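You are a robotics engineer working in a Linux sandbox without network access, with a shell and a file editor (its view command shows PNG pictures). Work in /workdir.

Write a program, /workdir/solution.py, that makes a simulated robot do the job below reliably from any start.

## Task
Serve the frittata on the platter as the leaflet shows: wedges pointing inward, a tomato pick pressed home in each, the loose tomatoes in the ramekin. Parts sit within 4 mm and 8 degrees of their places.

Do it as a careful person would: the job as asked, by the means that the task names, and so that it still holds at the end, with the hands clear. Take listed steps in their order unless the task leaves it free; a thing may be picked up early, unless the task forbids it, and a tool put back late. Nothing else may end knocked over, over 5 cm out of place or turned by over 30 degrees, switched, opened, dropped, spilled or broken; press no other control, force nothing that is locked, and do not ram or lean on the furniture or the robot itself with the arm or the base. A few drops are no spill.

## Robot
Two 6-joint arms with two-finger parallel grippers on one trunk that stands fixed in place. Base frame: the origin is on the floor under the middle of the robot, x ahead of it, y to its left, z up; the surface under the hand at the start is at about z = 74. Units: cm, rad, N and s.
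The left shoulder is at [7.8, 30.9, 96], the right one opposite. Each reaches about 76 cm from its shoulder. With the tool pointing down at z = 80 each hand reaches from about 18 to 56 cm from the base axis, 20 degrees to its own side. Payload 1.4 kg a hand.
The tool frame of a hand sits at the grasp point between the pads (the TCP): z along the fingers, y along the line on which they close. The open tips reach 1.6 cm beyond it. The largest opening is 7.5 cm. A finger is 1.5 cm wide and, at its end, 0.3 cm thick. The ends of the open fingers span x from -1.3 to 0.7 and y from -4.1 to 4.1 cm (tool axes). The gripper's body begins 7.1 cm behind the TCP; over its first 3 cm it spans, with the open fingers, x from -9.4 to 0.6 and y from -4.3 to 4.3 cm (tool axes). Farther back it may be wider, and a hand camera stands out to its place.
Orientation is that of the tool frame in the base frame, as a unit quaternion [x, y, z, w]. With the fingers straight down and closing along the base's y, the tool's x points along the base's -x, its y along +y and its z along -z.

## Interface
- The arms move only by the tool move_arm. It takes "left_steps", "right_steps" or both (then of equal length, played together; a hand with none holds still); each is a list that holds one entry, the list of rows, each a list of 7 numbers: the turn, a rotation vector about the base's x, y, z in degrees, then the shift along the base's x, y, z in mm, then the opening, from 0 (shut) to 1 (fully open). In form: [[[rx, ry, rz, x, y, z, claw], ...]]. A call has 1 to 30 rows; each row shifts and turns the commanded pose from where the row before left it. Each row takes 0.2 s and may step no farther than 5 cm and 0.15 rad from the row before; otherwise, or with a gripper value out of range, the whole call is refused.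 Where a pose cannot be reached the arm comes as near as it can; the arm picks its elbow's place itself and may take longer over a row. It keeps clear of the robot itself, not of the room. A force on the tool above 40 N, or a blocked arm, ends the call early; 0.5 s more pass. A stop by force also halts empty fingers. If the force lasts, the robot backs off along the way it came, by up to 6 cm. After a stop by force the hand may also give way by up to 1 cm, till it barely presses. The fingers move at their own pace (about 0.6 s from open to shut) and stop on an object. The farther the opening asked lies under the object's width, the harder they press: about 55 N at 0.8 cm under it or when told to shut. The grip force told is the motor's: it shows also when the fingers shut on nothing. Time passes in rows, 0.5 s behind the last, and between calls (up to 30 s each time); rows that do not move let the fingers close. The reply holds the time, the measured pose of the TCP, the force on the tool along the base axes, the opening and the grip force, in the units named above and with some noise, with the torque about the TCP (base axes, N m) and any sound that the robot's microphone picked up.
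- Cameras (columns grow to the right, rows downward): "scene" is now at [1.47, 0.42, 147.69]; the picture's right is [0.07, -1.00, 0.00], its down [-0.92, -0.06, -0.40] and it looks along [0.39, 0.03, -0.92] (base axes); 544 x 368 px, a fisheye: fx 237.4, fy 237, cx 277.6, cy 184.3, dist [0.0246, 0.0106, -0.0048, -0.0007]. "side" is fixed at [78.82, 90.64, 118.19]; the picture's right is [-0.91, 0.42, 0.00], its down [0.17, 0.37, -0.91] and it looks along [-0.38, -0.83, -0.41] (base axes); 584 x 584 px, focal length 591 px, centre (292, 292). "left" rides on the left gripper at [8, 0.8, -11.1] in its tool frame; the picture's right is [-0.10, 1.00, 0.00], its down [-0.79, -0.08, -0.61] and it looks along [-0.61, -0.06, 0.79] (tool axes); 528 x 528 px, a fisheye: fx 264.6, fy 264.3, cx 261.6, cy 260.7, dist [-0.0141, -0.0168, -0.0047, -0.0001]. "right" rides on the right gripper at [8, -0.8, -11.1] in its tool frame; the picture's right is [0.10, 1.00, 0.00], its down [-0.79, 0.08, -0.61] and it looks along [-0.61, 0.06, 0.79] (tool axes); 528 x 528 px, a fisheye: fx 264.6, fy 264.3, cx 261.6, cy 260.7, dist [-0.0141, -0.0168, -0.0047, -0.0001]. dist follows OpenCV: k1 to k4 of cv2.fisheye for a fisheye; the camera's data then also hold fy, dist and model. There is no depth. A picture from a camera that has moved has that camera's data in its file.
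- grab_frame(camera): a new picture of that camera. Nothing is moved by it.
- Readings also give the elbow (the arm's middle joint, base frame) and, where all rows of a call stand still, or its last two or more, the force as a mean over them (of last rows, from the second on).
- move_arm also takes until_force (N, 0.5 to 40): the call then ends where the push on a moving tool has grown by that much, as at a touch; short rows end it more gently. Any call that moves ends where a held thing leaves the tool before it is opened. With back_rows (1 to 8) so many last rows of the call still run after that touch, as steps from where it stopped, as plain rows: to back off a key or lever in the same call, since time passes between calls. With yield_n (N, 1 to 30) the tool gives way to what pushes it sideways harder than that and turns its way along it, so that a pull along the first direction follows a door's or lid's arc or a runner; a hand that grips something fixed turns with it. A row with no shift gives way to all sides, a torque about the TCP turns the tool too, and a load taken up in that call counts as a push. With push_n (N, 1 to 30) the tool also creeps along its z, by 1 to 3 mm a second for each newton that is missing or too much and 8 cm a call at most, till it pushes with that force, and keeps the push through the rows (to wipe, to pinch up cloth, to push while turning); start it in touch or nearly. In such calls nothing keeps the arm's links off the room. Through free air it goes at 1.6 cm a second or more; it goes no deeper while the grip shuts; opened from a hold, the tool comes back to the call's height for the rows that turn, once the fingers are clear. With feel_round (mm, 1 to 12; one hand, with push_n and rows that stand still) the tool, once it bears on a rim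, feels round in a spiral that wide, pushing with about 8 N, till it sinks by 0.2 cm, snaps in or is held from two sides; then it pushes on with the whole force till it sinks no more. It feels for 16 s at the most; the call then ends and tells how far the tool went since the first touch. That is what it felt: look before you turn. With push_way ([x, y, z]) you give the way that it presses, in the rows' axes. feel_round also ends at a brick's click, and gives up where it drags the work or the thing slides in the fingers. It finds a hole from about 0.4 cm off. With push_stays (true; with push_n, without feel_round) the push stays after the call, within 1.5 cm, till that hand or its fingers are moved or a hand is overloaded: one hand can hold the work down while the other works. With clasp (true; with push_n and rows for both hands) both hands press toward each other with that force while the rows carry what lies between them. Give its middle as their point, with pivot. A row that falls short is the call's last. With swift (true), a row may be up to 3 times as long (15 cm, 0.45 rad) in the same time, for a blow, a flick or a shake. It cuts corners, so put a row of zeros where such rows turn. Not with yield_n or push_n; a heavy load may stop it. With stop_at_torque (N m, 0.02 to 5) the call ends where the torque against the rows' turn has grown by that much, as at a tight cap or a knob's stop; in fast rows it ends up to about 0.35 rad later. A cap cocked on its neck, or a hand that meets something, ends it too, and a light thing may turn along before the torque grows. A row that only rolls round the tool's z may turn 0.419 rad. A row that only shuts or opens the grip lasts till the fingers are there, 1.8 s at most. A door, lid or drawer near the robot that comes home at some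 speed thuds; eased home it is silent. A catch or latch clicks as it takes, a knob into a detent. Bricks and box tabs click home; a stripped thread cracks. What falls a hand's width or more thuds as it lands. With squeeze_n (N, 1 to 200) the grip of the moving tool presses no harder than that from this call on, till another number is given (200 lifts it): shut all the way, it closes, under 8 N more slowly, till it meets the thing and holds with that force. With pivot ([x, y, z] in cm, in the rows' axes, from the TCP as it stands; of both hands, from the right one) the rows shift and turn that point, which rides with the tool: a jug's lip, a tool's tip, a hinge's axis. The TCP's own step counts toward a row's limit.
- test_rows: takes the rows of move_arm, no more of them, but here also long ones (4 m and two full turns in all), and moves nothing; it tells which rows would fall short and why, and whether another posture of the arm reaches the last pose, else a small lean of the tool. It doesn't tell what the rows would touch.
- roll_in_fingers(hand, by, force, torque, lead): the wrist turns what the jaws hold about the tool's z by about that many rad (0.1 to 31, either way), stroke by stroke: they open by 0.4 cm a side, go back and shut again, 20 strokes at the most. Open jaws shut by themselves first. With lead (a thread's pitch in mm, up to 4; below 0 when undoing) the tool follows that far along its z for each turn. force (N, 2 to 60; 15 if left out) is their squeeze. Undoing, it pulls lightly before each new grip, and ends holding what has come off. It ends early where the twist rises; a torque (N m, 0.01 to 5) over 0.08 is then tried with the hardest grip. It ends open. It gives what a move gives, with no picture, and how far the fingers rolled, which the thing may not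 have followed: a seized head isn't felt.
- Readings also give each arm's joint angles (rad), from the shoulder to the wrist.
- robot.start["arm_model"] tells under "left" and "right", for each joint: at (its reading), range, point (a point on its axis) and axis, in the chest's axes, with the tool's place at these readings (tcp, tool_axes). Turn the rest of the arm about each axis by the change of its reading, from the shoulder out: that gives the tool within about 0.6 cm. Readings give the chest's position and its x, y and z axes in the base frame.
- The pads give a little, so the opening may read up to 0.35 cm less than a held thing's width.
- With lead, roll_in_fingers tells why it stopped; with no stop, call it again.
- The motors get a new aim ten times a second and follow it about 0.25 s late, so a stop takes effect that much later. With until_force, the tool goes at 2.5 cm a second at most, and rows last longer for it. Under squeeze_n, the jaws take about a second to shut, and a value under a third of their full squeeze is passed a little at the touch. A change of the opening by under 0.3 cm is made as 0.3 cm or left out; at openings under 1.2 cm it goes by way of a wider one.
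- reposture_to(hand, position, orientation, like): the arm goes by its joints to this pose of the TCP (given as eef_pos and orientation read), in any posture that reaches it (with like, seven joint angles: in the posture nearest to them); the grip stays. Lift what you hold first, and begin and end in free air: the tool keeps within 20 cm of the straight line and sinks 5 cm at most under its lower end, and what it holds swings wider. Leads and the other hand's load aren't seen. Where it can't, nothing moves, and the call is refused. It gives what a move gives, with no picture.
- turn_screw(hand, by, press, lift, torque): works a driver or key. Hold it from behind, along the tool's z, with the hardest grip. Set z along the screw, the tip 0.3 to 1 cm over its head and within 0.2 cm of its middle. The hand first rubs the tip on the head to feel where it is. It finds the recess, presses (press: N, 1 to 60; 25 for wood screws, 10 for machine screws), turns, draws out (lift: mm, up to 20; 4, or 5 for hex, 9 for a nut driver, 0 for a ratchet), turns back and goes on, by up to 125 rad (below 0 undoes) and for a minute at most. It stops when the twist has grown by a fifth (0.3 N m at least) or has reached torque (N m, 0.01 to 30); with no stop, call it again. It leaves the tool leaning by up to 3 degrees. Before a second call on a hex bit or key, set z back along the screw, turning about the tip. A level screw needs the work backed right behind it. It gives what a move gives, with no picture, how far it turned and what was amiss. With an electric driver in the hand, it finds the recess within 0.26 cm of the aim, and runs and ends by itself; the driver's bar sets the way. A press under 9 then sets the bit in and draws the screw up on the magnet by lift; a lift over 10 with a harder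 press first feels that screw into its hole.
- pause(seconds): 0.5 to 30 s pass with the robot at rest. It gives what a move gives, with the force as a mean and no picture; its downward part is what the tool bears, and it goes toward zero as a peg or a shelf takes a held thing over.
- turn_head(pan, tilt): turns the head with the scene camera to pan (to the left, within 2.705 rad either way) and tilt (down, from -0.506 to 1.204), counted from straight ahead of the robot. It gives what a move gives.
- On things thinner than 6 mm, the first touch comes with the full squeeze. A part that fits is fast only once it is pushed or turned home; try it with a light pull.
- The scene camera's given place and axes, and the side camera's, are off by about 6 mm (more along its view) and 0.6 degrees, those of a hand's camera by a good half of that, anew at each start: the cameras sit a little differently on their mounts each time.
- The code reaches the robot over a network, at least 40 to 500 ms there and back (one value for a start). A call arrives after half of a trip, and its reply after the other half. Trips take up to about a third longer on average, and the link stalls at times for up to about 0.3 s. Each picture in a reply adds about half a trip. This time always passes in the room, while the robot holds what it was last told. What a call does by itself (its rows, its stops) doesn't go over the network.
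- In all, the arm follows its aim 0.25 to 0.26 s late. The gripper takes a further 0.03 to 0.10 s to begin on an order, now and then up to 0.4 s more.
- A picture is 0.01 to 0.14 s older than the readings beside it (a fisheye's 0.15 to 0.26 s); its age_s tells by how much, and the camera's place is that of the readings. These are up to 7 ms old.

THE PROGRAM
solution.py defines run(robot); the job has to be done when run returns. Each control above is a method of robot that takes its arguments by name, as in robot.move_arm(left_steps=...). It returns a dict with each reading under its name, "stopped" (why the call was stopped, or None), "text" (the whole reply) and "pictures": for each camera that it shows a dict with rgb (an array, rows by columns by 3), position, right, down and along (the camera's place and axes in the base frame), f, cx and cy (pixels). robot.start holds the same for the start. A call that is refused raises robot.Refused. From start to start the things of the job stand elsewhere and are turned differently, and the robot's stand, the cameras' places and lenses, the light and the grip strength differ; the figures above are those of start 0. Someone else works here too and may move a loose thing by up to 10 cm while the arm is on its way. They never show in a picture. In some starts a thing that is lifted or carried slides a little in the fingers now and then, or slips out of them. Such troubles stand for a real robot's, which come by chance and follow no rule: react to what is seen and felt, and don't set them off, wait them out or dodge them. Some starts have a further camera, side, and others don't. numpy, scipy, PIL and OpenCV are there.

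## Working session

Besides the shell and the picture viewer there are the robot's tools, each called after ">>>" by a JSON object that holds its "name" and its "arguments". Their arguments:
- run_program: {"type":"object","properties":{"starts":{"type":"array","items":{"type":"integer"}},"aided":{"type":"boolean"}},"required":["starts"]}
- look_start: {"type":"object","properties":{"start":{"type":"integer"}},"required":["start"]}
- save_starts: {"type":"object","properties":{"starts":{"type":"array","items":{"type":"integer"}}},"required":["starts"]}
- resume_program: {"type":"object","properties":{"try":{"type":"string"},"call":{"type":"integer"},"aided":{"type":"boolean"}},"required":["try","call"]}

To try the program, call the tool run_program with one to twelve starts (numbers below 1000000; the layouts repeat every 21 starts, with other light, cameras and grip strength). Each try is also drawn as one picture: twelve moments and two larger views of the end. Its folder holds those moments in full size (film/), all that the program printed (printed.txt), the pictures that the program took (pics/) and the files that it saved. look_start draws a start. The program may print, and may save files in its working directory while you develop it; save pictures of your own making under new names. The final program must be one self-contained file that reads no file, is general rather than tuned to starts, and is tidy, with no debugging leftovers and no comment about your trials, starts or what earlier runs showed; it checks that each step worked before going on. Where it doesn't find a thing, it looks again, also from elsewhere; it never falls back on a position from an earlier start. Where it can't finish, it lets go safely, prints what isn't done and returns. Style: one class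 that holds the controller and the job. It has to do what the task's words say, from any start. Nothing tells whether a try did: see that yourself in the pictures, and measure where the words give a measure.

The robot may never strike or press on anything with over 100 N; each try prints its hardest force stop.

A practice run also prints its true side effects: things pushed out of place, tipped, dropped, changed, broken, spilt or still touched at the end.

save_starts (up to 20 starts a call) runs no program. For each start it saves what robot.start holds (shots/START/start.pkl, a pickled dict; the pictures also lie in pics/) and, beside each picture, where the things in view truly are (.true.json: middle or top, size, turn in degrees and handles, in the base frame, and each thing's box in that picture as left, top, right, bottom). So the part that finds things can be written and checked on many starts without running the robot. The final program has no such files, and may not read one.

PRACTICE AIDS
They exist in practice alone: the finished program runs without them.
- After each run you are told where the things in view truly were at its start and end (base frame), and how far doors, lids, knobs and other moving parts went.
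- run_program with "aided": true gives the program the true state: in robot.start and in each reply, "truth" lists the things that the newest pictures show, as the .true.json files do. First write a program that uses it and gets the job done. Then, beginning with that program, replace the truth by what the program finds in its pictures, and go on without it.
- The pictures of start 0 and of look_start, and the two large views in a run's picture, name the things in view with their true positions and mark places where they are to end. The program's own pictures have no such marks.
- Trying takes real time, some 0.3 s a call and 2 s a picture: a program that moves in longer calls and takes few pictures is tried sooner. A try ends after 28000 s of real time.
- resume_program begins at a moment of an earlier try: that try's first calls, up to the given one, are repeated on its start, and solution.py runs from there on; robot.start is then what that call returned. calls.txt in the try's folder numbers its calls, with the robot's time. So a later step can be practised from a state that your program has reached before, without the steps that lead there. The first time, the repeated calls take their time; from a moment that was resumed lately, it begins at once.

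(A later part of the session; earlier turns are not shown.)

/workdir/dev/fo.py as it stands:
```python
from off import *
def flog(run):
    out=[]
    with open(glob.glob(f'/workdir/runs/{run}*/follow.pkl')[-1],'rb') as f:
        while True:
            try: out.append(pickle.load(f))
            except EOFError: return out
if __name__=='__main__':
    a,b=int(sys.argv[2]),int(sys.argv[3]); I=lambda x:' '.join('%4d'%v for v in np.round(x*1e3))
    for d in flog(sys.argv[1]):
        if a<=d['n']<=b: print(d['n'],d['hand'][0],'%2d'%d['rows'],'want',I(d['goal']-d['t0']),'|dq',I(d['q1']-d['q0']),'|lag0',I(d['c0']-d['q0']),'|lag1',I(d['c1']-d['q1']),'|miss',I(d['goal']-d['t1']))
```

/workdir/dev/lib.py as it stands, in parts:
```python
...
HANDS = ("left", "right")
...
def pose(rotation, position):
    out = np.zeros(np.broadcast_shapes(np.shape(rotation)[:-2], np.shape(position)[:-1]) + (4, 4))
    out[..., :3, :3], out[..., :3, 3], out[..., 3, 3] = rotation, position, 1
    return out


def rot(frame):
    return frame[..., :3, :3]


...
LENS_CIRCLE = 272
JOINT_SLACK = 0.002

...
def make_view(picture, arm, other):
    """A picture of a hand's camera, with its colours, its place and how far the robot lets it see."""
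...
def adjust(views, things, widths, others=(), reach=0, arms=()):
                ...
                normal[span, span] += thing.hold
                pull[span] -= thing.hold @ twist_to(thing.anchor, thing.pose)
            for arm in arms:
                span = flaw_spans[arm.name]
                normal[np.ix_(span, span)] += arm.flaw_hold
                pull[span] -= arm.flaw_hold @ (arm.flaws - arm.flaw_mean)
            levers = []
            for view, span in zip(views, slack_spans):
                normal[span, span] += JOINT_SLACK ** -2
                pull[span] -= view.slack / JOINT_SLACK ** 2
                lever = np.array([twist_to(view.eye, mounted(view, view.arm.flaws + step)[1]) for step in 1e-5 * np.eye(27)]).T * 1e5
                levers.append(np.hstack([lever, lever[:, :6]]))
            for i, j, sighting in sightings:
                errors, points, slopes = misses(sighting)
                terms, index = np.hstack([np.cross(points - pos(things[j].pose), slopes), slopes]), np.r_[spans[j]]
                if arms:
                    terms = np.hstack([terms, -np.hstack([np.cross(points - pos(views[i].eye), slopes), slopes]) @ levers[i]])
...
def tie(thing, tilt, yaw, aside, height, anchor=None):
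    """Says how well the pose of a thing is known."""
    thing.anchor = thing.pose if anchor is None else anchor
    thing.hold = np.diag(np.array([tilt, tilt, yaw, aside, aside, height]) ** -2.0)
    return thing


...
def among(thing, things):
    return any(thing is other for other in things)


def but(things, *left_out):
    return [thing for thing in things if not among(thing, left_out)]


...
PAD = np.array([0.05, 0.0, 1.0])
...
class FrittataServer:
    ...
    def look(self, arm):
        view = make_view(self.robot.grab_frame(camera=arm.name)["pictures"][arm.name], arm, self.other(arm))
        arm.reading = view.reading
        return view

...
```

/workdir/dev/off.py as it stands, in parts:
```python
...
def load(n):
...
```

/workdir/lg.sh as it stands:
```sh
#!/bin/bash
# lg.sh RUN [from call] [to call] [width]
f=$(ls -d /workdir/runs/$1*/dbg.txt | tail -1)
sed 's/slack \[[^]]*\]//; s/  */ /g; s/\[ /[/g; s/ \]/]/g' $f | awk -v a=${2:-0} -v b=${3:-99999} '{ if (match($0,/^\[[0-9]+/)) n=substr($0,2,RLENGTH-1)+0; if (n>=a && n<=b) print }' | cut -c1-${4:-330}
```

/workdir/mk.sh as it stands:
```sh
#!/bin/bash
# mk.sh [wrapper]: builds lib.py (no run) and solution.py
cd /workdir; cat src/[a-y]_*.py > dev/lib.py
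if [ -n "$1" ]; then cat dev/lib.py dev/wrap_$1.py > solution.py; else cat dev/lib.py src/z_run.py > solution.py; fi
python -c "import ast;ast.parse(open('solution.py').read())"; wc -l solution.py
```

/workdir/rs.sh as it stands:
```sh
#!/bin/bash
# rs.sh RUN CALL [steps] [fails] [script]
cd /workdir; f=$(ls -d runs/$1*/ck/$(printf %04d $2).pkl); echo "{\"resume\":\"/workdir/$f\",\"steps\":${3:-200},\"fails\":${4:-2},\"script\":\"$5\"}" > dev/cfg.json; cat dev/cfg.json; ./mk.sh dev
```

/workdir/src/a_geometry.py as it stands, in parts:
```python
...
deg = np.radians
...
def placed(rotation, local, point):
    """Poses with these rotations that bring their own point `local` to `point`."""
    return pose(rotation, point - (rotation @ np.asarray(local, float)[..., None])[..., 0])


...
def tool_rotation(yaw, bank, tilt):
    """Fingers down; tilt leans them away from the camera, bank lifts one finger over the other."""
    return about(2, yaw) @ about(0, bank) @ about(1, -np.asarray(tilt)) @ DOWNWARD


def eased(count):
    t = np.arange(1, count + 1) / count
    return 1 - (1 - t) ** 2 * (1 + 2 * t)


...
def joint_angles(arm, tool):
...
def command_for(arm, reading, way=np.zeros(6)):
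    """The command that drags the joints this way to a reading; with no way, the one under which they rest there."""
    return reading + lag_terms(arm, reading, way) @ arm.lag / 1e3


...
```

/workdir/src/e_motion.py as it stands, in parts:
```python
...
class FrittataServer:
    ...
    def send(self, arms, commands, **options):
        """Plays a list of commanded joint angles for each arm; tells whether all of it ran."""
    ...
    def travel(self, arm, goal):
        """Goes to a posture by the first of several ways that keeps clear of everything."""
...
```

>>> {"name": "run_program", "arguments": {"starts": [0,8], "aided": true}}

```text
start 0: the program ran to its end; ended at 1544 s after 551 calls; force stops 0; side effects: none; picture: runs/021_start0/film.png
truly, at the start (base frame, cm): serving platter middle [56.5, 1.0, 74.8], turned -90.0 degrees; salad ramekin middle [66.4, -20.9, 75.7], turned -93.0 degrees; salad tomato middle [32.6, 2.7, 75.2], turned 36.0 degrees; salad tomato middle [58.1, -42.7, 75.2], turned -22.0 degrees; salad tomato middle [44.0, -23.8, 75.8], turned 71.0 degrees; salad tomato middle [34.3, -22.5, 75.2], turned -154.0 degrees; frittata wedge middle [59.6, 46.8, 75.3], turned -39.0 degrees; frittata wedge middle [36.0, 16.8, 75.3], turned 3.0 degrees; frittata wedge middle [47.2, 22.0, 76.5], turned 0.0 degrees; frittata wedge middle [44.1, 40.5, 76.5], turned 3.0 degrees; frittata wedge middle [60.4, 30.0, 76.5], turned 180.0 degrees; frittata wedge middle [50.1, 31.3, 76.5], turned 103.0 degrees; tomato pick middle [36.0, -4.1, 75.2], turned 122.0 degrees; tomato pick middle [74.5, -30.0, 75.2], turned -27.0 degrees; tomato pick middle [31.9, -41.7, 75.2], turned -117.0 degrees; tomato pick middle [45.3,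 -43.2, 75.2], turned 87.0 degrees
truly, at the end (base frame, cm): serving platter middle [57.3, 1.0, 74.8], turned 86.0 degrees; salad ramekin middle [57.3, 0.9, 76.5], turned 119.0 degrees; salad tomato middle [56.5, 0.8, 76.4], turned 154.0 degrees; salad tomato middle [59.4, -0.1, 76.4], turned -150.0 degrees; salad tomato middle [57.4, -1.4, 76.4], turned 25.0 degrees; salad tomato middle [58.5, 2.1, 76.4], turned -17.0 degrees; frittata wedge middle [59.6, 46.8, 75.3], turned -39.0 degrees; frittata wedge middle [38.2, 16.6, 75.3], turned -2.0 degrees; frittata wedge middle [47.2, 22.0, 76.5], turned 0.0 degrees; frittata wedge middle [44.1, 40.5, 76.5], turned 3.0 degrees; frittata wedge middle [58.1, -7.6, 76.1], turned -88.0 degrees; frittata wedge middle [49.7, -3.2, 76.1], turned -153.0 degrees; tomato pick middle [36.0, -4.1, 75.2], turned 122.0 degrees; tomato pick middle [74.5, -30.0, 75.2], turned -27.0 degrees; tomato pick middle [31.9, -41.7, 75.2], turned -117.0 degrees; tomato pick middle [45.3, -43.2, 75.2], turned 87.0 degrees
trying again: the platter is not where it was
trying again: stopped in row 15 (left hand): the held thing left the tool; the commanded pose is now the measured one
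trying again: stopped in row 7 (left hand): the held thing left the tool; the commanded pose is now the measured one
trying again: the tomato is not where it was
trying again: stopped in row 6 (left hand): the held thing left the tool; the commanded pose is now the measured one
trying again: the tomato is not where it was
calls 551 {'ramekin': 1, 'tomato': 0, 'wedge': 2, 'pick': 0} real 1317

start 8: the program ran to its end; ended at 1740 s after 723 calls; force stops 1, the hardest at 40 N; side effects: fp pick4 is still touched; picture: runs/021_start8/film.png
truly, at the start (base frame, cm): serving platter middle [56.5, 1.0, 74.8], turned -90.0 degrees; salad ramekin middle [64.9, -22.4, 75.7], turned -86.0 degrees; salad tomato middle [39.2, -34.0, 75.2], turned 94.0 degrees; salad tomato middle [39.2, -44.2, 75.2], turned 157.0 degrees; salad tomato middle [67.8, -33.1, 75.2], turned -81.0 degrees; salad tomato middle [51.1, -45.5, 75.2], turned 84.0 degrees; frittata wedge middle [48.0, 38.1, 76.5], turned 9.0 degrees; frittata wedge middle [49.3, 30.2, 76.5], turned 9.0 degrees; frittata wedge middle [36.4, 25.4, 75.3], turned 8.0 degrees; frittata wedge middle [61.9, 45.6, 75.7], turned -172.0 degrees; frittata wedge middle [66.2, 37.0, 76.5], turned -152.0 degrees; frittata wedge middle [64.1, 25.8, 76.5], turned -44.0 degrees; tomato pick middle [47.6, -26.8, 75.2], turned -47.0 degrees; tomato pick middle [54.7, -38.4, 75.2], turned -2.0 degrees; tomato pick middle [32.6, -36.8, 75.2], turned -25.0 degrees; tomato pick middle [31.4, -5.6, 75.2], turned -14.0 degrees
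truly, at the end (base frame, cm): serving platter middle [57.0, 0.7, 74.8], turned -150.0 degrees; salad ramekin middle [57.1, 0.7, 76.5], turned -101.0 degrees; salad tomato middle [59.1, 1.7, 76.4], turned 140.0 degrees; salad tomato middle [56.8, 2.5, 76.4], turned -132.0 degrees; salad tomato middle [58.6, -0.7, 76.4], turned -141.0 degrees; salad tomato middle [56.3, 0.1, 76.4], turned 63.0 degrees; frittata wedge middle [58.2, -7.7, 76.0], turned -77.0 degrees; frittata wedge middle [49.1, -3.8, 76.1], turned -149.0 degrees; frittata wedge middle [64.8, -3.0, 76.1], turned -27.0 degrees; frittata wedge middle [65.2, 5.1, 76.1], turned 29.0 degrees; frittata wedge middle [59.2, 9.0, 76.1], turned 83.0 degrees; frittata wedge middle [49.1, 5.4, 76.1], turned 150.0 degrees; tomato pick middle [47.6, -26.8, 75.2], turned -47.0 degrees; tomato pick middle [54.7, -38.4, 75.2], turned -2.0 degrees; tomato pick middle [32.6, -36.8, 75.2], turned -25.0 degrees; tomato pick middle [31.1, 1.9, 75.2], turned 124.0 degrees
trying again: stopped in row 5 (left hand): the held thing left the tool; the commanded pose is now the measured one
trying again: stopped in row 9 (left hand): the held thing left the tool; the commanded pose is now the measured one
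trying again: stopped in row 7 (right hand): the force on the tool passed its limit at 40 N (the readings are from after the stop); the commanded pose is now the measured one
trying again: the pick did not go home
trying again: the pick has shifted
trying again: the pick did not go home
calls 723 {'ramekin': 1, 'tomato': 4, 'wedge': 6, 'pick': 0} real 1592
```

```bash
cd /workdir; ./lg.sh 021_start0 48 400 260 | grep -v "release\|SET_DOWN\|STEP" | sed 's/ true \[[^|]*//g' | head -150
```

```text
[48 137s] found {'platter': 1, 'board': 1, 'holder': 1, 'tray': 1, 'ramekin': 1, 'tomato': 4, 'wedge': 6, 'pick': 6} [56.63 0.57 74.01] 0.1
[48 137s] TAKE right ramekin [66.59 -21.56 73.9] gap 2.6 cost 0.0 ybt [-45. 15. 30.] at [-2.7 -2.69 2.19]
[50 172s] obs r | ramekin [66.33 -21.39 74.] -0.0 d[0.02 -0.18 -0. -0.26 0.18 0.1] m0.87/84
[51 175s] settle r 1 [-0.12 0.12 -0.05]
[53 181s] settle r 2 [-0.09 -0.03 -0.05]
[55 185s] fingers 0.0 [(0.42, 22.2)]
[56 185s] obs r | ramekin [66.26 -21.52 74.01] -0.0 d[-0.03 -0.1 -0. -0.07 -0.13 0.01] m0.92/63
[59 193s] obs r | platter [56.51 0.54 74.] -0.3 d[-0. -0.29 -0.37 -0.12 -0.04 -0.] m1.00/63| HELD [1.82 2.94 3.65] d[-0.8 0.43 -0.34 0.03 0.05 0.] m0.98/63 b30
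[61 197s] obs r | platter [56.46 0.53 74.] -0.3 d[-0. -0. -0.01 -0.05 -0. -0.] m0.97/61| HELD [1.79 2.87 3.66] d[0.29 -0.87 0.36 -0.03 -0.08 0.01] m0.84/63 b30
[63 204s] settle r 2 [-0.1 0.14 -0.15]
[65 209s] settle r 1 [0.04 -0. -0.16]
[66 211s] fingers 2.2 [(2.21, 0.0)]
[68 214s] obs r | platter [56.49 0.54 74.] -0.0 d[-0.01 -0. 0.28 0.03 0. -0.] m0.89/73| ramekin [56.47 0.57 74.81] 38.8 d[-0.4 0.1 -0. 0.05 0.03 -0.06] m0.74/65
[68 214s] TAKE right tomato [32.61 2.33 75.23] gap 3.9 cost 0.0 ybt [70. 0. 15.] at [0. 0. -0.]
[70 221s] obs r | tomato [32.56 2.54 75.19] -0.0 d[0. 0. -0. -0.05 0.2 -0.05] m1.00/36
[72 227s] settle r 2 [-0.09 -0.24 -0.12]
[73 230s] settle r 1 [0.09 -0.02 0.15]
[75 234s] fingers 0.0 [(2.1, 6.0)]
[76 234s] obs r | tomato [32.77 2.64 75.19] -0.0 d[-0. 0. -0. 0.21 0.1 -0.] m1.00/19
[79 244s] obs r | ramekin [56.47 0.57 74.81] 38.8 d[0. 0. 0. 0. 0. 0.] m0.72/65| HELD [-0.17 -0.17 0.96] d[0. 0. 0. 0.04 0.02 0.03] m1.00/19 b15
[81 248s] obs r | ramekin [56.47 0.57 74.81] 38.8 d[0. 0. 0. 0. 0. 0.] m0.72/43| HELD [-0.23 -0.16 0.97] d[0. 0. -0. -0.06 0.01 0.01] m1.00/18 b15
[83 254s] settle r 2 [0.09 -0.03 -0.26]
[84 258s] settle r 0 [-0.07 0.03 -0.07]
[85 259s] fingers 3.3 [(3.3, 0.1)]
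[87 262s] obs r | ramekin [56.47 0.57 74.81] 38.8 d[0. 0. 0. 0. 0. 0.] m0.75/67| tomato [57.99 0.49 76.39] -60.1 d[-0. 0. -0. -0.29 -0.05 0.] m1.00/36
[87 262s] TAKE right tomato [44.12 -24.37 75.88] gap 3.9 cost 0.3 ybt [-50. 0. 0.] at [-0. -0. -0.]
[89 270s] obs r | tomato [43.99 -24.3 75.98] 0.0 d[-0. -0. 0. -0.13 0.06 0.1] m1.00/36
[90 273s] settle r 1 [-0.07 -0.1 -0.04]
[91 276s] settle r 1 [-0.06 -0.07 -0.08]
[93 280s] fingers 0.0 [(2.16, 5.9)]
[94 280s] obs r | tomato [43.95 -24.35 75.98] 0.0 d[-0. -0. 0. -0.04 -0.05 0.] m0.96/23
[98 296s] obs r | ramekin [56.47 0.57 74.81] 38.8 d[0. 0. 0. 0. 0. 0.] m0.66/65| HELD [0.08 -0.25 1.12] d[0. 0.01 -0. -0.02 -0.01 0.05] m0.75/24 b0
[100 300s] obs r | ramekin [56.47 0.57 74.81] 38.8 d[0. 0. 0. 0. 0. 0.] m0.54/46| HELD [0.03 -0.25 1.17] d[0. 0.01 0. -0.05 -0. 0.05] m0.83/24 b0
[101 304s] settle r 1 [-0.06 0.04 -0.07]
[102 307s] settle r 0 [0.09 0.01 0.1]
[103 309s] fingers 3.4 [(3.36, 0.0)]
[105 312s] obs r | ramekin [56.47 0.57 74.81] 38.8 d[0. 0. 0. 0. 0. 0.] m0.64/64| tomato [56.23 2.29 76.39] 149.9 d[0. 0. 0. -0.15 -0.02 0.] m0.94/31
[105 312s] TAKE right tomato [34.29 -23. 75.22] gap 3.9 cost 0.0 ybt [100. 0. 15.] at [0. 0. -0.]
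[107 318s] obs r | tomato [34.38 -22.91 75.19] 0.0 d[-0. -0. 0. 0.09 0.1 -0.03] m1.00/36
[108 322s] settle r 1 [-0.01 -0.01 0.]
[109 325s] settle r 1 [-0.02 -0.04 -0.02]
[111 328s] fingers 0.0 [(2.3, 2.4)]
[112 328s] obs r | tomato [34.5 -22.78 75.19] 0.0 d[-0. -0. 0. 0.12 0.12 0.] m1.00/22
[115 340s] obs r | ramekin [56.47 0.57 74.81] 38.8 d[0. 0. 0. 0. 0. 0.] m0.70/57| HELD [-0.12 -0.16 1.08] d[0. 0. -0. -0.01 -0.02 0.03] m1.00/23 b15
[117 345s] obs r | ramekin [56.47 0.57 74.81] 38.8 d[0. 0. 0. 0. 0. 0.] m0.65/40| HELD [-0.14 -0.17 1.13] d[0. -0. 0. -0.01 -0. 0.05] m0.96/23 b15
[119 351s] settle r 2 [-0.12 -0.07 -0.11]
[120 354s] settle r 0 [0.05 -0. 0.07]
[121 356s] fingers 3.0 [(3.02, 0.1)]
[123 359s] obs r | ramekin [56.47 0.57 74.81] 38.8 d[0. 0. 0. 0. 0. 0.] m0.70/61| tomato [56.2 -1.33 76.39] -48.7 d[-0. 0. -0. -0.22 -0.16 -0.] m0.86/22
[123 359s] TAKE right tomato [58.35 -43.52 75.17] gap 3.9 cost 0.1 ybt [-70. 0. 38.] at [-0. -0. 0.]
[126 368s] obs r | tomato [58.28 -43.57 75.19] 0.0 d[-0. -0. 0. -0.07 -0.04 0.02] m1.00/36
[127 372s] settle r 1 [-0.11 -0.01 0.08]
[130 381s] settle r 3 [-0. -0.05 -0.19]
[132 384s] fingers 0.0 [(2.16, 5.9)]
[133 384s] obs r | tomato [58.36 -43.78 75.19] 0.0 d[-0. -0. 0. 0.08 -0.22 0.] m1.00/21
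[136 394s] obs r | ramekin [56.47 0.57 74.81] 38.8 d[0. 0. 0. 0. 0. 0.] m0.83/65| HELD [0.14 -0.12 1.25] d[-0. -0. 0. 0.05 -0.01 -0.02] m1.00/21 b38
[138 398s] obs r | ramekin [56.47 0.57 74.81] 38.8 d[0. 0. 0. 0. 0. 0.] m0.78/46| HELD [0.15 -0.13 1.22] d[0. -0. 0. 0.01 -0.01 -0.03] m1.00/21 b38
[140 405s] settle r 2 [0.04 -0.1 -0.03]
[143 415s] settle r 2 [0.03 0.08 -0.09]
[144 416s] fingers 3.4 [(3.36, 0.1)]
[146 419s] obs r | ramekin [56.47 0.57 74.81] 38.8 d[0. 0. 0. 0. 0. 0.] m0.81/64| tomato [54.68 0.49 76.39] 61.5 d[0. 0. 0. 0. 0. 0.] m0.62/16
[146 419s] TAKE left wedge [60.58 29.66 76.48] gap 6.3 cost 0.4 ybt [-0. -0. 22.] at [1.4 -0. 0.3]
[148 424s] obs l | wedge [60.59 29.69 76.51] 179.7 d[0.03 -0.16 -0.25 0.01 0.03 0.03] m0.95/104
[149 428s] settle l 1 [0.01 0.1 -0.2]
[151 434s] settle l 2 [0.04 0.09 -0.08]
[153 438s] fingers 0.0 [(4.0, 7.5)]
[154 438s] obs l | wedge [60.75 29.82 76.48] 178.5 d[0.01 0.02 -1.12 0.15 0.13 -0.03] m0.95/95
[155 442s] PARK
[158 452s] obs l | platter [56.59 0.56 74.] -0.0 d[-0.03 0.03 0.01 0.1 0.02 0.] m0.96/100| HELD [-1.22 -0.16 2.11] d[0.31 0.52 0.25 -0.01 -0.04 0.08] m0.96/95 b23
[160 456s] obs l | platter [56.65 0.57 74.] 0.0 d[0.01 0. 0.02 0.06 0.01 0.] m0.94/97| HELD [-1.23 -0.13 2.07] d[-0.38 -0.12 -0.35 -0.01 0.03 -0.04] m0.95/95 b23
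[162 463s] settle l 2 [0.02 -0.02 -0.23]
[163 466s] settle l 0 [0.13 0.03 -0.02]
[164 467s] fingers 5.8 [(5.8, 0.1)]
[166 470s] obs l | platter [56.68 0.54 74.] -0.0 d[-0. -0.02 -0.01 0.03 -0.03 -0.] m0.93/103| wedge [48.62 5.36 76.11] 150.1 d[0.08 0.04 -0.11 -0.04 0.28 0.09] m0.93/104
[166 470s] TAKE left wedge [48.62 5.36 76.11] gap 5.4 cost 1.9 ybt [-30. 0. 7.] at [1.4 0. -0.1]
[168 475s] obs l | wedge [48.61 5.39 76.11] 150.0 d[-0. 0.02 -0.04 -0.01 0.03 0.01] m0.89/104
[170 482s] settle l 2 [-0.23 0.06 -0.22]
[171 485s] settle l 1 [0.02 -0.11 -0.05]
[173 488s] fingers 0.0 [(3.89, 7.0)]
[174 488s] obs l | wedge [48.58 5.24 76.09] 152.2 d[-0.03 -0.06 2.15 -0.03 -0.15 -0.02] m0.85/94
[177 495s] obs l | platter [56.72 0.64 74.] 0.0 d[0.01 0. 0.01 0.03 0.1 0.] m0.99/85| HELD [-1.47 0.03 1.39] d[0.52 -0.08 0.06 -0.16 -0.02 0.1] m0.96/92 b8
[179 502s] settle l 2 [0.02 -0.09 -0.05]
[180 505s] settle l 0 [0.13 0.04 0.05]
[181 507s] fingers 5.7 [(5.68, 0.0)]
[183 510s] obs l | platter [56.75 0.65 74.] 0.6 d[-0. -0.01 0.56 0.03 0.01 -0.] m1.00/78| wedge [48.8 5.31 76.09] 150.0 d[0.09 -0.28 -0.02 0.08 0.17 0.14] m0.89/104
[183 510s] TURN_PLATTER
[187 525s] obs l | platter [56.69 0.77 74.] 0.1 d[-0.03 -0.03 -0.49 -0.05 0.12 0.] m0.94/90
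[189 532s] settle l 2 [0.03 0.02 -0.18]
[190 535s] settle l 1 [-0.07 0.06 -0.04]
[192 538s] obs r | platter [56.56 0.7 74.] -0.2 d[0.04 -0. -0.22 -0.13 -0.07 0.] m0.84/92
[193 541s] settle r 1 [-0.18 0.01 -0.03]
[195 548s] settle r 2 [-0.09 0.05 -0.13]
[197 551s] fingers 0.0 [(0.34, 28.4), (0.45, 31.1)]
 TEXT 198 stopped in row 17 (left hand): the held thing left the tool; the commanded pose is now the measured one
[198 556s] pinches [56.25 0.19 74.] 47.2 [(0.0, [0.7, 0.5, 0.9]), (0.53, [-0.5, -0.1, -0.7])]
[200 559s] fingers 2.0 [(1.99, 0.0), (2.02, 0.2)]
[203 565s] obs l | platter [56.25 0.19 74.] 47.2 d[0. 0. 0. 0. 0. 0.] m0.34/94
[203 565s] PRINT trying again: the platter is not where it was
[203 565s] RECOVER
[203 565s] SEEK
[203 565s] SURVEY
[203 565s] PARK
[205 574s] PARK
[253 711s] TAKE left wedge [49.37 -1.84 76.04] gap 6.3 cost 0.5 ybt [11. 0. 22.] at [1.4 0. 0.3]
[255 743s] obs l | wedge [49.38 -1.76 76.09] -168.6 d[0.02 -0.13 -0.02 0.01 0.08 0.04] m0.93/104
[256 747s] settle l 1 [0.09 0.03 -0.09]
[260 759s] settle l 4 [-0.06 0.01 -0.22]
[262 763s] fingers 0.0 [(3.95, 6.2)]
[263 763s] obs l | wedge [49.53 -1.91 76.06] -167.5 d[0. 0.02 1.04 0.15 -0.15 -0.02] m0.98/93
[267 775s] obs l | platter [57.73 0.02 74.] -19.8 d[-0.06 -0.32 0.51 -0.04 0.02 0.02] m0.95/102| HELD [-1.11 -0.04 2.3] d[-0.22 1.75 0.24 0.05 -0. 0.15] m0.98/96 b24
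[269 779s] obs l | platter [57.72 -0.07 74.] -19.8 d[0.02 0.01 -0.01 -0.02 -0.09 0.] m0.93/98| HELD [-1.09 -0.04 2.27] d[0.28 0.18 -0.22 0.02 -0.01 -0.03] m0.96/96 b24
[271 786s] settle l 2 [-0.03 0.04 0.02]
[273 792s] settle l 1 [0.01 0. 0.07]
[274 793s] fingers 5.8 [(5.74, 0.0)]
[276 796s] obs l | platter [57.72 -0.11 74.] -19.9 d[-0.03 -0.01 -0.09 0. -0.04 -0.] m0.94/105| wedge [51.71 7.11 76.1] 129.4 d[0.09 0.22 -0.67 -0.14 0.24 0.16] m0.93/104
[276 796s] TAKE left wedge [51.71 7.11 76.1] gap 6.3 cost 1.9 ybt [-51. -0. 15.] at [1.4 -0. 0.3]
[278 800s] obs l | wedge [51.7 7.26 76.11] 129.3 d[0.02 0.02 -0.13 -0.01 0.16 0.01] m0.89/104
[279 804s] settle l 1 [-0.02 0.12 -0.23]
[283 816s] settle l 4 [-0.14 0.13 -0.09]
[285 820s] fingers 0.0 [(3.92, 6.7)]
[286 820s] obs l | wedge [52.11 7. 76.08] 127.9 d[0.01 -0.02 -1.34 0.41 -0.26 -0.03] m0.89/94
[289 827s] obs l | platter [57.72 -0.04 74.] -19.9 d[0.01 0.01 0.02 0. 0.07 -0.] m0.92/87| HELD [-1.38 -0.16 2.14] d[-0.29 -0.39 0.04 -0.05 0. 0.09] m0.95/93 b15
[291 834s] settle l 2 [0.12 0.11 0.06]
[292 837s] settle l 0 [0.03 -0.01 0.05]
[293 838s] fingers 5.7 [(5.71, 0.1)]
[295 842s] obs l | platter [57.72 -0.07 74.] -19.9 d[-0. -0.02 -0.06 -0. -0.03 0.] m0.98/99| wedge [51.79 7.35 76.09] 129.9 d[0.09 -0.1 -0.32 -0.04 0.44 0.14] m0.95/104
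[295 842s] TAKE left wedge [51.79 7.35 76.09] gap 6.3 cost 3.4 ybt [-50. -0. 15.] at [1.4 -0. 0.3]
[297 845s] obs l | wedge [51.79 7.4 76.1] 129.9 d[0.01 -0. 0.04 -0. 0.05 0.01] m0.97/104
[298 849s] settle l 1 [0.01 -0.05 -0.1]
[301 858s] settle l 3 [0.07 0.01 0.02]
[303 861s] fingers 0.0 [(4.0, 4.1)]
[304 861s] obs l | wedge [51.92 7.27 76.09] 129.8 d[-0.04 -0.04 -0.14 0.13 -0.13 -0.01] m0.95/96
[307 868s] obs l | platter [57.72 -0.03 74.] -19.9 d[0.01 0.01 0.03 -0. 0.03 -0.] m0.90/86| HELD [-1.36 -0.02 1.89] d[0.06 0.39 -0.14 -0.11 -0.01 0.08] m0.96/94 b16
[309 875s] settle l 2 [-0.07 0.02 0.17]
[310 878s] settle l 0 [-0.01 0.02 0.02]
[311 880s] fingers 5.8 [(5.8, 0.0)]
[313 883s] obs l | platter [57.72 -0.07 74.] -20.0 d[-0.01 -0.02 -0.07 0.01 -0.03 -0.] m1.00/99| wedge [51.82 7.23 76.1] 129.8 d[0.06 -0.2 -0.3 -0.06 0.34 0.12] m0.89/104
[313 883s] TAKE left wedge [51.82 7.23 76.1] gap 6.3 cost 4.9 ybt [-50. -0. 15.] at [1.4 -0. 0.3]
[315 886s] obs l | wedge [51.81 7.28 76.11] 129.6 d[0. 0.01 -0.2 -0.01 0.05 0.] m0.90/104
[317 893s] settle l 2 [-0.04 -0.07 0.21]
[318 896s] settle l 1 [-0.08 -0. -0.07]
[320 900s] fingers 0.0 [(3.95, 2.6)]
[321 900s] obs l | wedge [51.93 7.04 76.09] 130.7 d[-0.01 -0.03 1.01 0.11 -0.24 -0.01] m0.82/95
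[324 907s] obs l | platter [57.78 0.02 74.] -19.9 d[0.01 0.02 0.01 0.06 0.09 0.] m0.92/86| HELD [-1.2 -0.03 1.89] d[1.14 -0.1 -0.29 -0.06 -0.01 0.03] m0.95/96 b15
[325 911s] settle l 1 [-0.08 0.11 -0.07]
[326 914s] settle l 0 [-0.09 -0.11 0.]
[327 915s] fingers 5.8 [(5.74, 0.0)]
[329 918s] obs l | platter [57.77 0.08 74.] -19.7 d[-0.02 -0.02 0.22 -0.01 0.06 -0.] m0.98/98| wedge [51.91 7.48 76.11] 130.1 d[-0.07 -0.11 0.06 -0.12 0.41 0.11] m0.94/104
[329 918s] TAKE left wedge [51.91 7.48 76.11] gap 6.3 cost 6.4 ybt [-50. -0. 15.] at [1.4 -0. 0.3]
[331 922s] obs l | wedge [51.9 7.46 76.11] 129.9 d[0. -0.01 -0.21 -0.01 -0.03 -0.] m0.90/104
```

View /workdir/runs/021_start8/film.png

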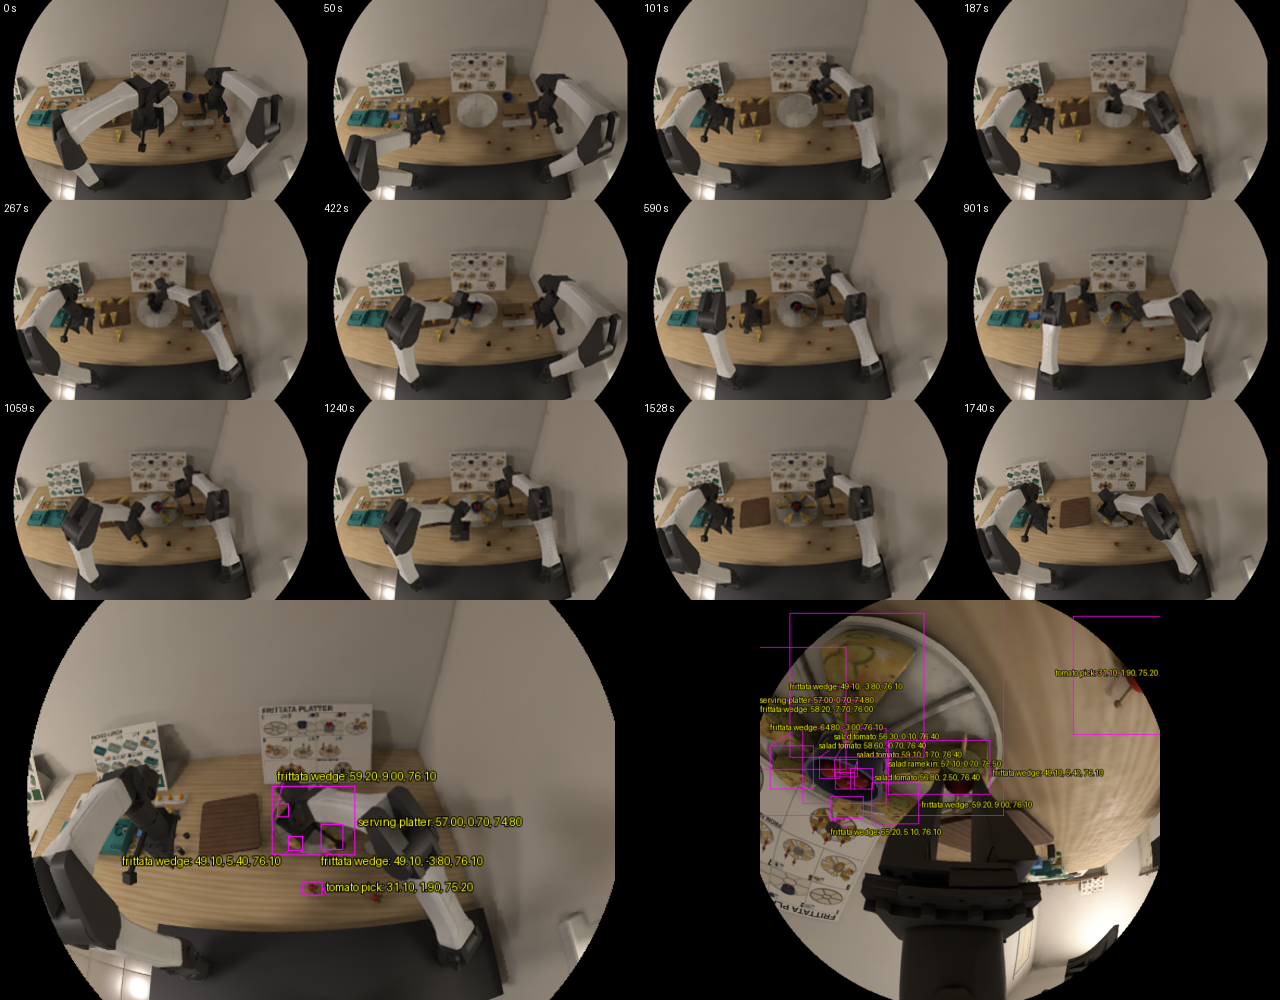

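```bash
cd /workdir; ./lg.sh 021_start0 154 183 400 | grep  "obs\|release" | sed 's/m[01]\.[0-9]*\/[0-9]*//g'; echo;  ./lg.sh 021_start0 289 313 400 | grep  "obs\|release" | sed 's/m[01]\.[0-9]*\/[0-9]*//g'; cd dev; python fo.py 021_start0 160 165; python fo.py 021_start0 289 295
```

```text
[154 438s] obs l | wedge [60.75 29.82 76.48] 178.5 d[0.01 0.02 -1.12 0.15 0.13 -0.03]  true [60.4, 30.2, 76.5] 179.0/0
[155 442s] release [48.63 5.08 76.1] 150.0 gap 5.8 cost 0.4
[158 452s] obs l | platter [56.59 0.56 74.] -0.0 d[-0.03 0.03 0.01 0.1 0.02 0.]  true [56.5, 1.0, 74.8] -90.0/0 | HELD [-1.22 -0.16 2.11] d[0.31 0.52 0.25 -0.01 -0.04 0.08]  b23 true [48.1, 5.7, 80.0] 150.0/1
[158 452s] release [48.73 5.1 76.1] 150.0 gap 5.8 cost 0.0
[160 456s] obs l | platter [56.65 0.57 74.] 0.0 d[0.01 0. 0.02 0.06 0.01 0.]  true [56.5, 1.0, 74.8] -90.0/0 | HELD [-1.23 -0.13 2.07] d[-0.38 -0.12 -0.35 -0.01 0.03 -0.04]  b23 true [48.3, 5.5, 77.4] 151.0/1
[166 470s] obs l | platter [56.68 0.54 74.] -0.0 d[-0. -0.02 -0.01 0.03 -0.03 -0.]  true [56.5, 1.0, 74.8] -90.0/0 | wedge [48.62 5.36 76.11] 150.1 d[0.08 0.04 -0.11 -0.04 0.28 0.09]  true [48.5, 5.8, 76.1] 150.0/0
[168 475s] obs l | wedge [48.61 5.39 76.11] 150.0 d[-0. 0.02 -0.04 -0.01 0.03 0.01]  true [48.5, 5.8, 76.1] 150.0/0
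[174 488s] obs l | wedge [48.58 5.24 76.09] 152.2 d[-0.03 -0.06 2.15 -0.03 -0.15 -0.02]  true [48.4, 5.6, 76.1] 152.0/0
[175 492s] release [48.82 5.08 76.1] 150.0 gap 5.7 cost 0.1
[177 495s] obs l | platter [56.72 0.64 74.] 0.0 d[0.01 0. 0.01 0.03 0.1 0.]  true [56.5, 1.0, 74.8] -90.0/0 | HELD [-1.47 0.03 1.39] d[0.52 -0.08 0.06 -0.16 -0.02 0.1]  b8 true [48.4, 5.6, 77.2] 150.0/1
[183 510s] obs l | platter [56.75 0.65 74.] 0.6 d[-0. -0.01 0.56 0.03 0.01 -0.]  true [56.5, 1.0, 74.8] -90.0/0 | wedge [48.8 5.31 76.09] 150.0 d[0.09 -0.28 -0.02 0.08 0.17 0.14]  true [48.5, 5.7, 76.1] 150.0/0

[289 827s] obs l | platter [57.72 -0.04 74.] -19.9 d[0.01 0.01 0.02 0. 0.07 -0.]  true [57.7, 0.5, 74.8] -50.0/0 | HELD [-1.38 -0.16 2.14] d[-0.29 -0.39 0.04 -0.05 0. 0.09]  b15 true [51.7, 6.9, 77.7] 130.0/0
[295 842s] obs l | platter [57.72 -0.07 74.] -19.9 d[-0. -0.02 -0.06 -0. -0.03 0.]  true [57.7, 0.5, 74.8] -50.0/0 | wedge [51.79 7.35 76.09] 129.9 d[0.09 -0.1 -0.32 -0.04 0.44 0.14]  true [51.8, 7.8, 76.1] 130.0/0
[297 845s] obs l | wedge [51.79 7.4 76.1] 129.9 d[0.01 -0. 0.04 -0. 0.05 0.01]  true [51.8, 7.8, 76.1] 130.0/0
[304 861s] obs l | wedge [51.92 7.27 76.09] 129.8 d[-0.04 -0.04 -0.14 0.13 -0.13 -0.01]  true [51.9, 7.8, 76.1] 130.0/0
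[305 865s] release [51.87 6.88 76.1] 130.1 gap 5.8 cost 0.0
[307 868s] obs l | platter [57.72 -0.03 74.] -19.9 d[0.01 0.01 0.03 -0. 0.03 -0.]  true [57.7, 0.5, 74.8] -50.0/0 | HELD [-1.36 -0.02 1.89] d[0.06 0.39 -0.14 -0.11 -0.01 0.08]  b16 true [51.6, 7.1, 77.6] 130.0/0
[313 883s] obs l | platter [57.72 -0.07 74.] -20.0 d[-0.01 -0.02 -0.07 0.01 -0.03 -0.]  true [57.7, 0.5, 74.8] -50.0/0 | wedge [51.82 7.23 76.1] 129.8 d[0.06 -0.2 -0.3 -0.06 0.34 0.12]  true [51.9, 7.6, 76.1] 130.0/0
160 l  6 want    2   15    0  -17    0   -7 |dq   -1    9    2  -26    0  -12 |lag0    4  -17    7  -10   -2   -3 |lag1    2   -6    1    5    0   -4 |miss    3    6   -2    9    0   -2
161 l  6 want    3    0    0   11    0    0 |dq   10   -1    1   14   -2   -2 |lag0    2   -6    1    5    0   -4 |lag1    0   -9   -1   -1    1   -1 |miss   -1    1   -1    1    2    2
162 l  6 want    2   15   16  -36   -5   -2 |dq    0   10   25  -46   -7    3 |lag0    0   -9   -1   -1    1   -1 |lag1    2   -6  -10    5   -2   -6 |miss    2    5   -9    6   -2   -5
164 l  6 want    0  -80  -55  134    0    0 |dq    1  -85  -47  136   -1   -1 |lag0    3   -6   -8    3   -4   -5 |lag1    0   -5   -7    1    1   -2 |miss   -1    4   -6    2    1    1
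289 l  6 want   11   12   10  -11   -3   -6 |dq   16    8   20  -12   -9  -12 |lag0    3  -11    2   -1    1    1 |lag1    2   -5  -13    2    5    3 |miss    1    4   -9    0    2    0
290 l  6 want    0    0    0   -8    4    0 |dq   -2    0    1   -7    4    1 |lag0    2   -5  -13    2    5    3 |lag1    3   -6   -9    2    7    2 |miss    2    0   -1   -1    4   -1
291 l  6 want    2   14   -1  -11    1   -1 |dq    3   14    1  -13    0    0 |lag0    3   -6   -9    2    7    2 |lag1    0   -7   -8    5    4    3 |miss    0    0   -2    1    2   -1
293 l  6 want    0  -57  -76  133    0    0 |dq   -1  -63  -71  139   -2   -2 |lag0    0   -7   -8    4    4    3 |lag1    2   -1  -12    0    6    5 |miss    1    5   -4   -2    2    2
295 l  4 want    3   12   -9    5   -5  -36 |dq    2   11  -13    9   -6  -34 |lag0    3   -2  -10    1    6    5 |lag1    2   -5   -2   -1    1    1 |miss    1    3    5   -4   -2   -2
```

```bash
cd /workdir/dev; cat o1.py; cat > o5.py <<'E'
from o1 import *
import lib,fo
run=sys.argv[1]; F=fo.flog(run)
lib.JOINT_SLACK=np.array([.012,.002,.002,.002,.002,.002])
src=open('lib.py').read()
src=src.replace('JOINT_SLACK = 0.002','JOINT_SLACK = np.array([.012,.002,.002,.002,.002,.002])').replace('normal[span, span] += JOINT_SLACK ** -2','normal[span, span] += JOINT_SLACK ** -2')
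G={}; exec(src,G)
off=None
for f in sorted(glob.glob(f'/workdir/runs/{run}*/obs/*.pkl')):
    n=int(f[-8:-4])
    if n>int(sys.argv[2]): break
    state,hand,pic,truth=pickle.load(open(f,'rb')); arms=state['arms']; arm=arms[HANDS.index(hand)]; pl=state['platter']
    if not among(pl,state['focus']) or hand!=sys.argv[3]: continue
    t=[u for u in truth if 'platter' in u['name']][0]
    pl.pose=pose(rot(pl.pose),np.array(t['centre'])+[.05,-.45,-.8])
    v=make_view(pic,arm,arms[1-HANDS.index(hand)]); oth=but(state['things'],pl)
    if arm.load: arm.load.pose=v.tool@arm.held; oth.append(arm.load)
    G['adjust']([v],[tie(pl,.001,.01,.001,.001)],(4,2,1.2),oth,arms=[arm])
    last=[d for d in F if d['n']<n and d['hand']==hand][-3:]
    print(n,'way',arm.way[0],'b %.1f'%((v.slack[0]+arm.flaws[12]*arm.way[0])*1e3),'model %.1f'%(arm.flaws[12]*arm.way[0]*1e3),'sl',v.slack[1:]*1e3,'m%.2f'%pl.match,'last dq0',[round((d['q1']-d['q0'])[0]*1e3) for d in last])
E
python o5.py 021_start0 400 l;
```

```text
from off import *
def obs(run,n):
    state,name,pic,truth=pickle.load(open(glob.glob(f'/workdir/runs/{run}*/obs/{n:04d}.pkl')[-1],'rb'))
    arms=state['arms']; i=HANDS.index(name); return state,arms[i],make_view(pic,arms[i],arms[1-i]),truth
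if __name__=='__main__':
    vs=[]
    for n in (58,60,68,91,101,109,131,140,159,161,167):
        st,arm,v,_=obs('015',n); pl=[t for t in st['things'] if t.kind=='platter']; pl[0].pose=pose(np.eye(3),[56.5,.55,74]); tie(pl[0],1e-4,1e-4,1e-3,1e-3); adjust([v],pl,(3,1.5,1),arms=[arm]); vs.append(v)
    ims=[]
    for z in (0.2,0.4,0.6,0.8,1.0,1.2):
        P=np.stack(np.meshgrid(np.arange(57,42,-.03),np.arange(8,-7,-.03),[TABLE+z],indexing='ij'),-1)[:,:,0]; S=0;W=1e-9
        for v in vs:
            px,seen=in_sight(v,P); c=sample(v.rgb,px); seen&=c[...,0]>c[...,2]; S=S+seen[...,None]*c; W=W+seen[...,None]
        ims.append(np.clip((S/W)[...,::-1]*2.2-170,0,255).astype(np.uint8))
    sheet(ims,3,'/workdir/v/a.png',w=500,labels=[.2,.4,.6,.8,1,1.2])
```

```bash
cd /workdir/dev; sed -i 's/hand!=sys.argv\[3\]/hand[0]!=sys.argv[3]/' o5.py; python o5.py 021_start0 400 l; python o5.py 021_start8 330 l
```

```text
158 way -1.0 b -0.5 model 3.1 sl [-0.87  0.96  0.7   2.67 -1.05] m0.95 last dq0 [-1, 1, -524]
160 way -1.0 b 1.2 model 3.1 sl [ 0.44  1.89  0.86  2.19 -0.9 ] m0.86 last dq0 [1, -524, -3]
166 way 1.0 b -0.2 model -3.1 sl [-0.55  2.64  2.17  2.   -0.84] m0.91 last dq0 [10, 0, 1]
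177 way -1.0 b -0.0 model 3.1 sl [-0.06  1.1   1.04  2.38 -0.31] m1.00 last dq0 [0, -2, 0]
183 way -1.0 b 3.5 model 3.1 sl [ 0.01  1.72  2.14  1.37 -0.15] m0.94 last dq0 [1, -4, 0]
187 way -1.0 b -5.4 model 3.1 sl [ 0.8  -0.41 -0.28  2.08  0.81] m0.95 last dq0 [0, 354, -8]
203 way -1.0 b 0.5 model 3.1 sl [-2.31  1.91  1.11  0.36 -0.64] m0.76 last dq0 [2, -285, 3]
267 way 1.0 b 2.2 model -3.1 sl [-0.15 -0.64 -0.26  2.75 -0.76] m0.92 last dq0 [0, -2, 261]
269 way 1.0 b 3.5 model -3.1 sl [ 0.87  1.54  0.3   1.77 -1.02] m0.90 last dq0 [-2, 261, 0]
276 way 1.0 b 2.9 model -3.1 sl [ 0.49  1.47  1.08  2.58 -1.13] m0.88 last dq0 [0, 0, 0]
289 way -1.0 b 1.7 model 3.1 sl [-0.03  0.59  0.17  2.33 -0.81] m0.97 last dq0 [1, -1, -14]
295 way 1.0 b 3.8 model -3.1 sl [ 0.33  1.32  1.35  2.22 -0.61] m0.98 last dq0 [-2, 3, -1]
307 way -1.0 b 4.1 model 3.1 sl [-0.39  0.35  0.07  2.11 -0.74] m0.93 last dq0 [0, 1, -15]
313 way 1.0 b 2.3 model -3.1 sl [ 0.05  1.44  1.67  2.28 -0.65] m0.96 last dq0 [3, 0, 1]
324 way -1.0 b -0.3 model 3.1 sl [-0.26  0.36  0.04  2.08 -0.72] m0.96 last dq0 [-10, 0, -1]
329 way -1.0 b 1.9 model 3.1 sl [ 0.29  0.83  0.93  2.35 -0.61] m0.98 last dq0 [-1, -1, 0]
343 way -1.0 b 3.4 model 3.1 sl [-0.13  0.38 -0.03  2.07 -0.69] m0.95 last dq0 [-1, 4, -16]
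350 way -1.0 b 3.8 model 3.1 sl [-0.19  1.29  1.64  2.12 -0.62] m0.99 last dq0 [-1, 0, -1]
354 way 1.0 b -2.3 model -3.1 sl [-0.86 -1.17 -0.79  1.77 -0.13] m0.88 last dq0 [-1, 286, 0]
370 way -1.0 b -4.3 model 3.1 sl [-2.14  1.84  0.79  0.5  -0.67] m0.72 last dq0 [0, -318, 5]
374 way 1.0 b -1.8 model -3.1 sl [-0.11 -2.55 -1.9   2.26  2.22] m0.90 last dq0 [5, 310, -1]
393 way -1.0 b -1.1 model 3.1 sl [-1.96  2.87  1.56 -0.03 -0.95] m0.85 last dq0 [-217, -8, 1]
156 way -1.0 b -10.0 model 3.1 sl [ 1.68 -3.35 -2.21  1.48 -1.31] m0.90 last dq0 [-1, 0, -584]
158 way -1.0 b -10.0 model 3.1 sl [ 1.49 -2.27 -1.13  1.2  -1.12] m0.79 last dq0 [0, -584, 0]
163 way -1.0 b -12.0 model 3.1 sl [ 2.21 -1.75 -1.37  0.9  -0.89] m0.85 last dq0 [2, 0, 2]
167 way 1.0 b -17.1 model -3.1 sl [ 0.71 -4.35 -4.4   3.39  3.43] m0.74 last dq0 [2, 355, -1]
182 way -1.0 b -8.4 model 3.1 sl [ 2.21 -3.62 -2.19 -1.7   0.42] m0.83 last dq0 [-396, 3, 0]
195 way -1.0 b -9.5 model 3.1 sl [ 0.05 -2.63 -1.78  1.11 -1.04] m0.77 last dq0 [-2, 1, -940]
197 way -1.0 b -11.0 model 3.1 sl [ 1.02 -1.18 -1.1   0.02 -0.23] m0.74 last dq0 [1, -940, 0]
203 way -1.0 b -8.6 model 3.1 sl [ 1.57 -1.22 -1.14  0.78 -0.84] m0.82 last dq0 [-1, 1, 0]
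207 way 1.0 b -15.8 model -3.1 sl [ 0.1  -4.14 -4.32  2.28  3.67] m0.71 last dq0 [0, 411, 0]
227 way -1.0 b -10.2 model 3.1 sl [ 2.58 -4.13 -2.58 -1.97  0.17] m0.85 last dq0 [-395, -14, 2]
256 way -1.0 b -7.4 model 3.1 sl [ 0.31 -3.77 -4.78 -0.08  0.05] m0.91 last dq0 [0, 2, -59]
258 way -1.0 b -8.4 model 3.1 sl [-0.71 -5.69 -6.22 -0.55  0.08] m0.84 last dq0 [2, -59, -2]
264 way -1.0 b -6.9 model 3.1 sl [-0.85 -4.51 -5.24  0.19 -0.01] m0.96 last dq0 [0, 1, -1]
277 way 1.0 b -10.4 model -3.1 sl [-1.05 -5.57 -5.67 -0.67  0.16] m0.87 last dq0 [0, 2, 10]
283 way -1.0 b -9.3 model 3.1 sl [-0.89 -4.33 -4.82 -0.08 -0.06] m0.97 last dq0 [1, 1, 0]
295 way 1.0 b -11.4 model -3.1 sl [-0.93 -5.46 -5.59 -0.79  0.2 ] m0.86 last dq0 [-1, 1, 12]
301 way 1.0 b -8.4 model -3.1 sl [-0.77 -4.29 -4.82  0.11 -0.01] m0.97 last dq0 [-1, 1, -2]
311 way 1.0 b -9.5 model -3.1 sl [-1.02 -5.64 -5.82 -0.75  0.15] m0.86 last dq0 [2, 0, 9]
317 way -1.0 b -8.7 model 3.1 sl [-1.15 -4.18 -4.49  0.19 -0.11] m0.96 last dq0 [1, -8, 2]
329 way 1.0 b -7.5 model -3.1 sl [-1.22 -5.5  -5.53 -0.71  0.19] m0.87 last dq0 [-1, 1, 1]
```

```bash
cd /workdir; ls runs/021_start8/ck | head -3; cat > dev/s3.py <<'E'
arm=s.left
tool=placed(tool_rotation(deg(-30),0.,deg(15)),PAD,np.array([48.,6,82]))
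s.travel(arm,joint_angles(arm,tool)); out=[]
def snap(tag):
    v=s.look(arm); out.append((tag,s.pic,arm.reading.copy(),arm.command-command_for(arm,arm.reading)))
def push(j,d):
    c=arm.command.copy(); c[j]+=d
    s.send([arm],[[arm.command+t*(c-arm.command) for t in eased(5)]+[c]*2])
def setlag(j,d): push(j,command_for(arm,arm.reading)[j]+d-arm.command[j])
snap((0,'start'))
for j,fr in ((0,.006),(4,.017),(5,.014)):
    for sg in (1,-1):
        push(j,sg*(.03+fr)); snap((j,'move%+d'%sg))
        setlag(j,0); snap((j,'relax'))
        setlag(j,-sg*fr*.6); snap((j,'opp'))
        setlag(j,0)
        push(j,-sg*(fr+.004)); snap((j,'rev small'))
        push(j,-sg*.005); snap((j,'rev more'))
        push(j,-sg*.005); snap((j,'rev more'))
        setlag(j,0); snap((j,'relax'))
pickle.dump((out,s.arms,s.scene.things),open('play.pkl','wb'))
E
./rs.sh 021_start8 48 1 1 /workdir/dev/s3.py
```

```text
0048.pkl
0066.pkl
0084.pkl
{"resume":"/workdir/runs/021_start8/ck/0048.pkl","steps":1,"fails":1,"script":"/workdir/dev/s3.py"}
2039 solution.py
```

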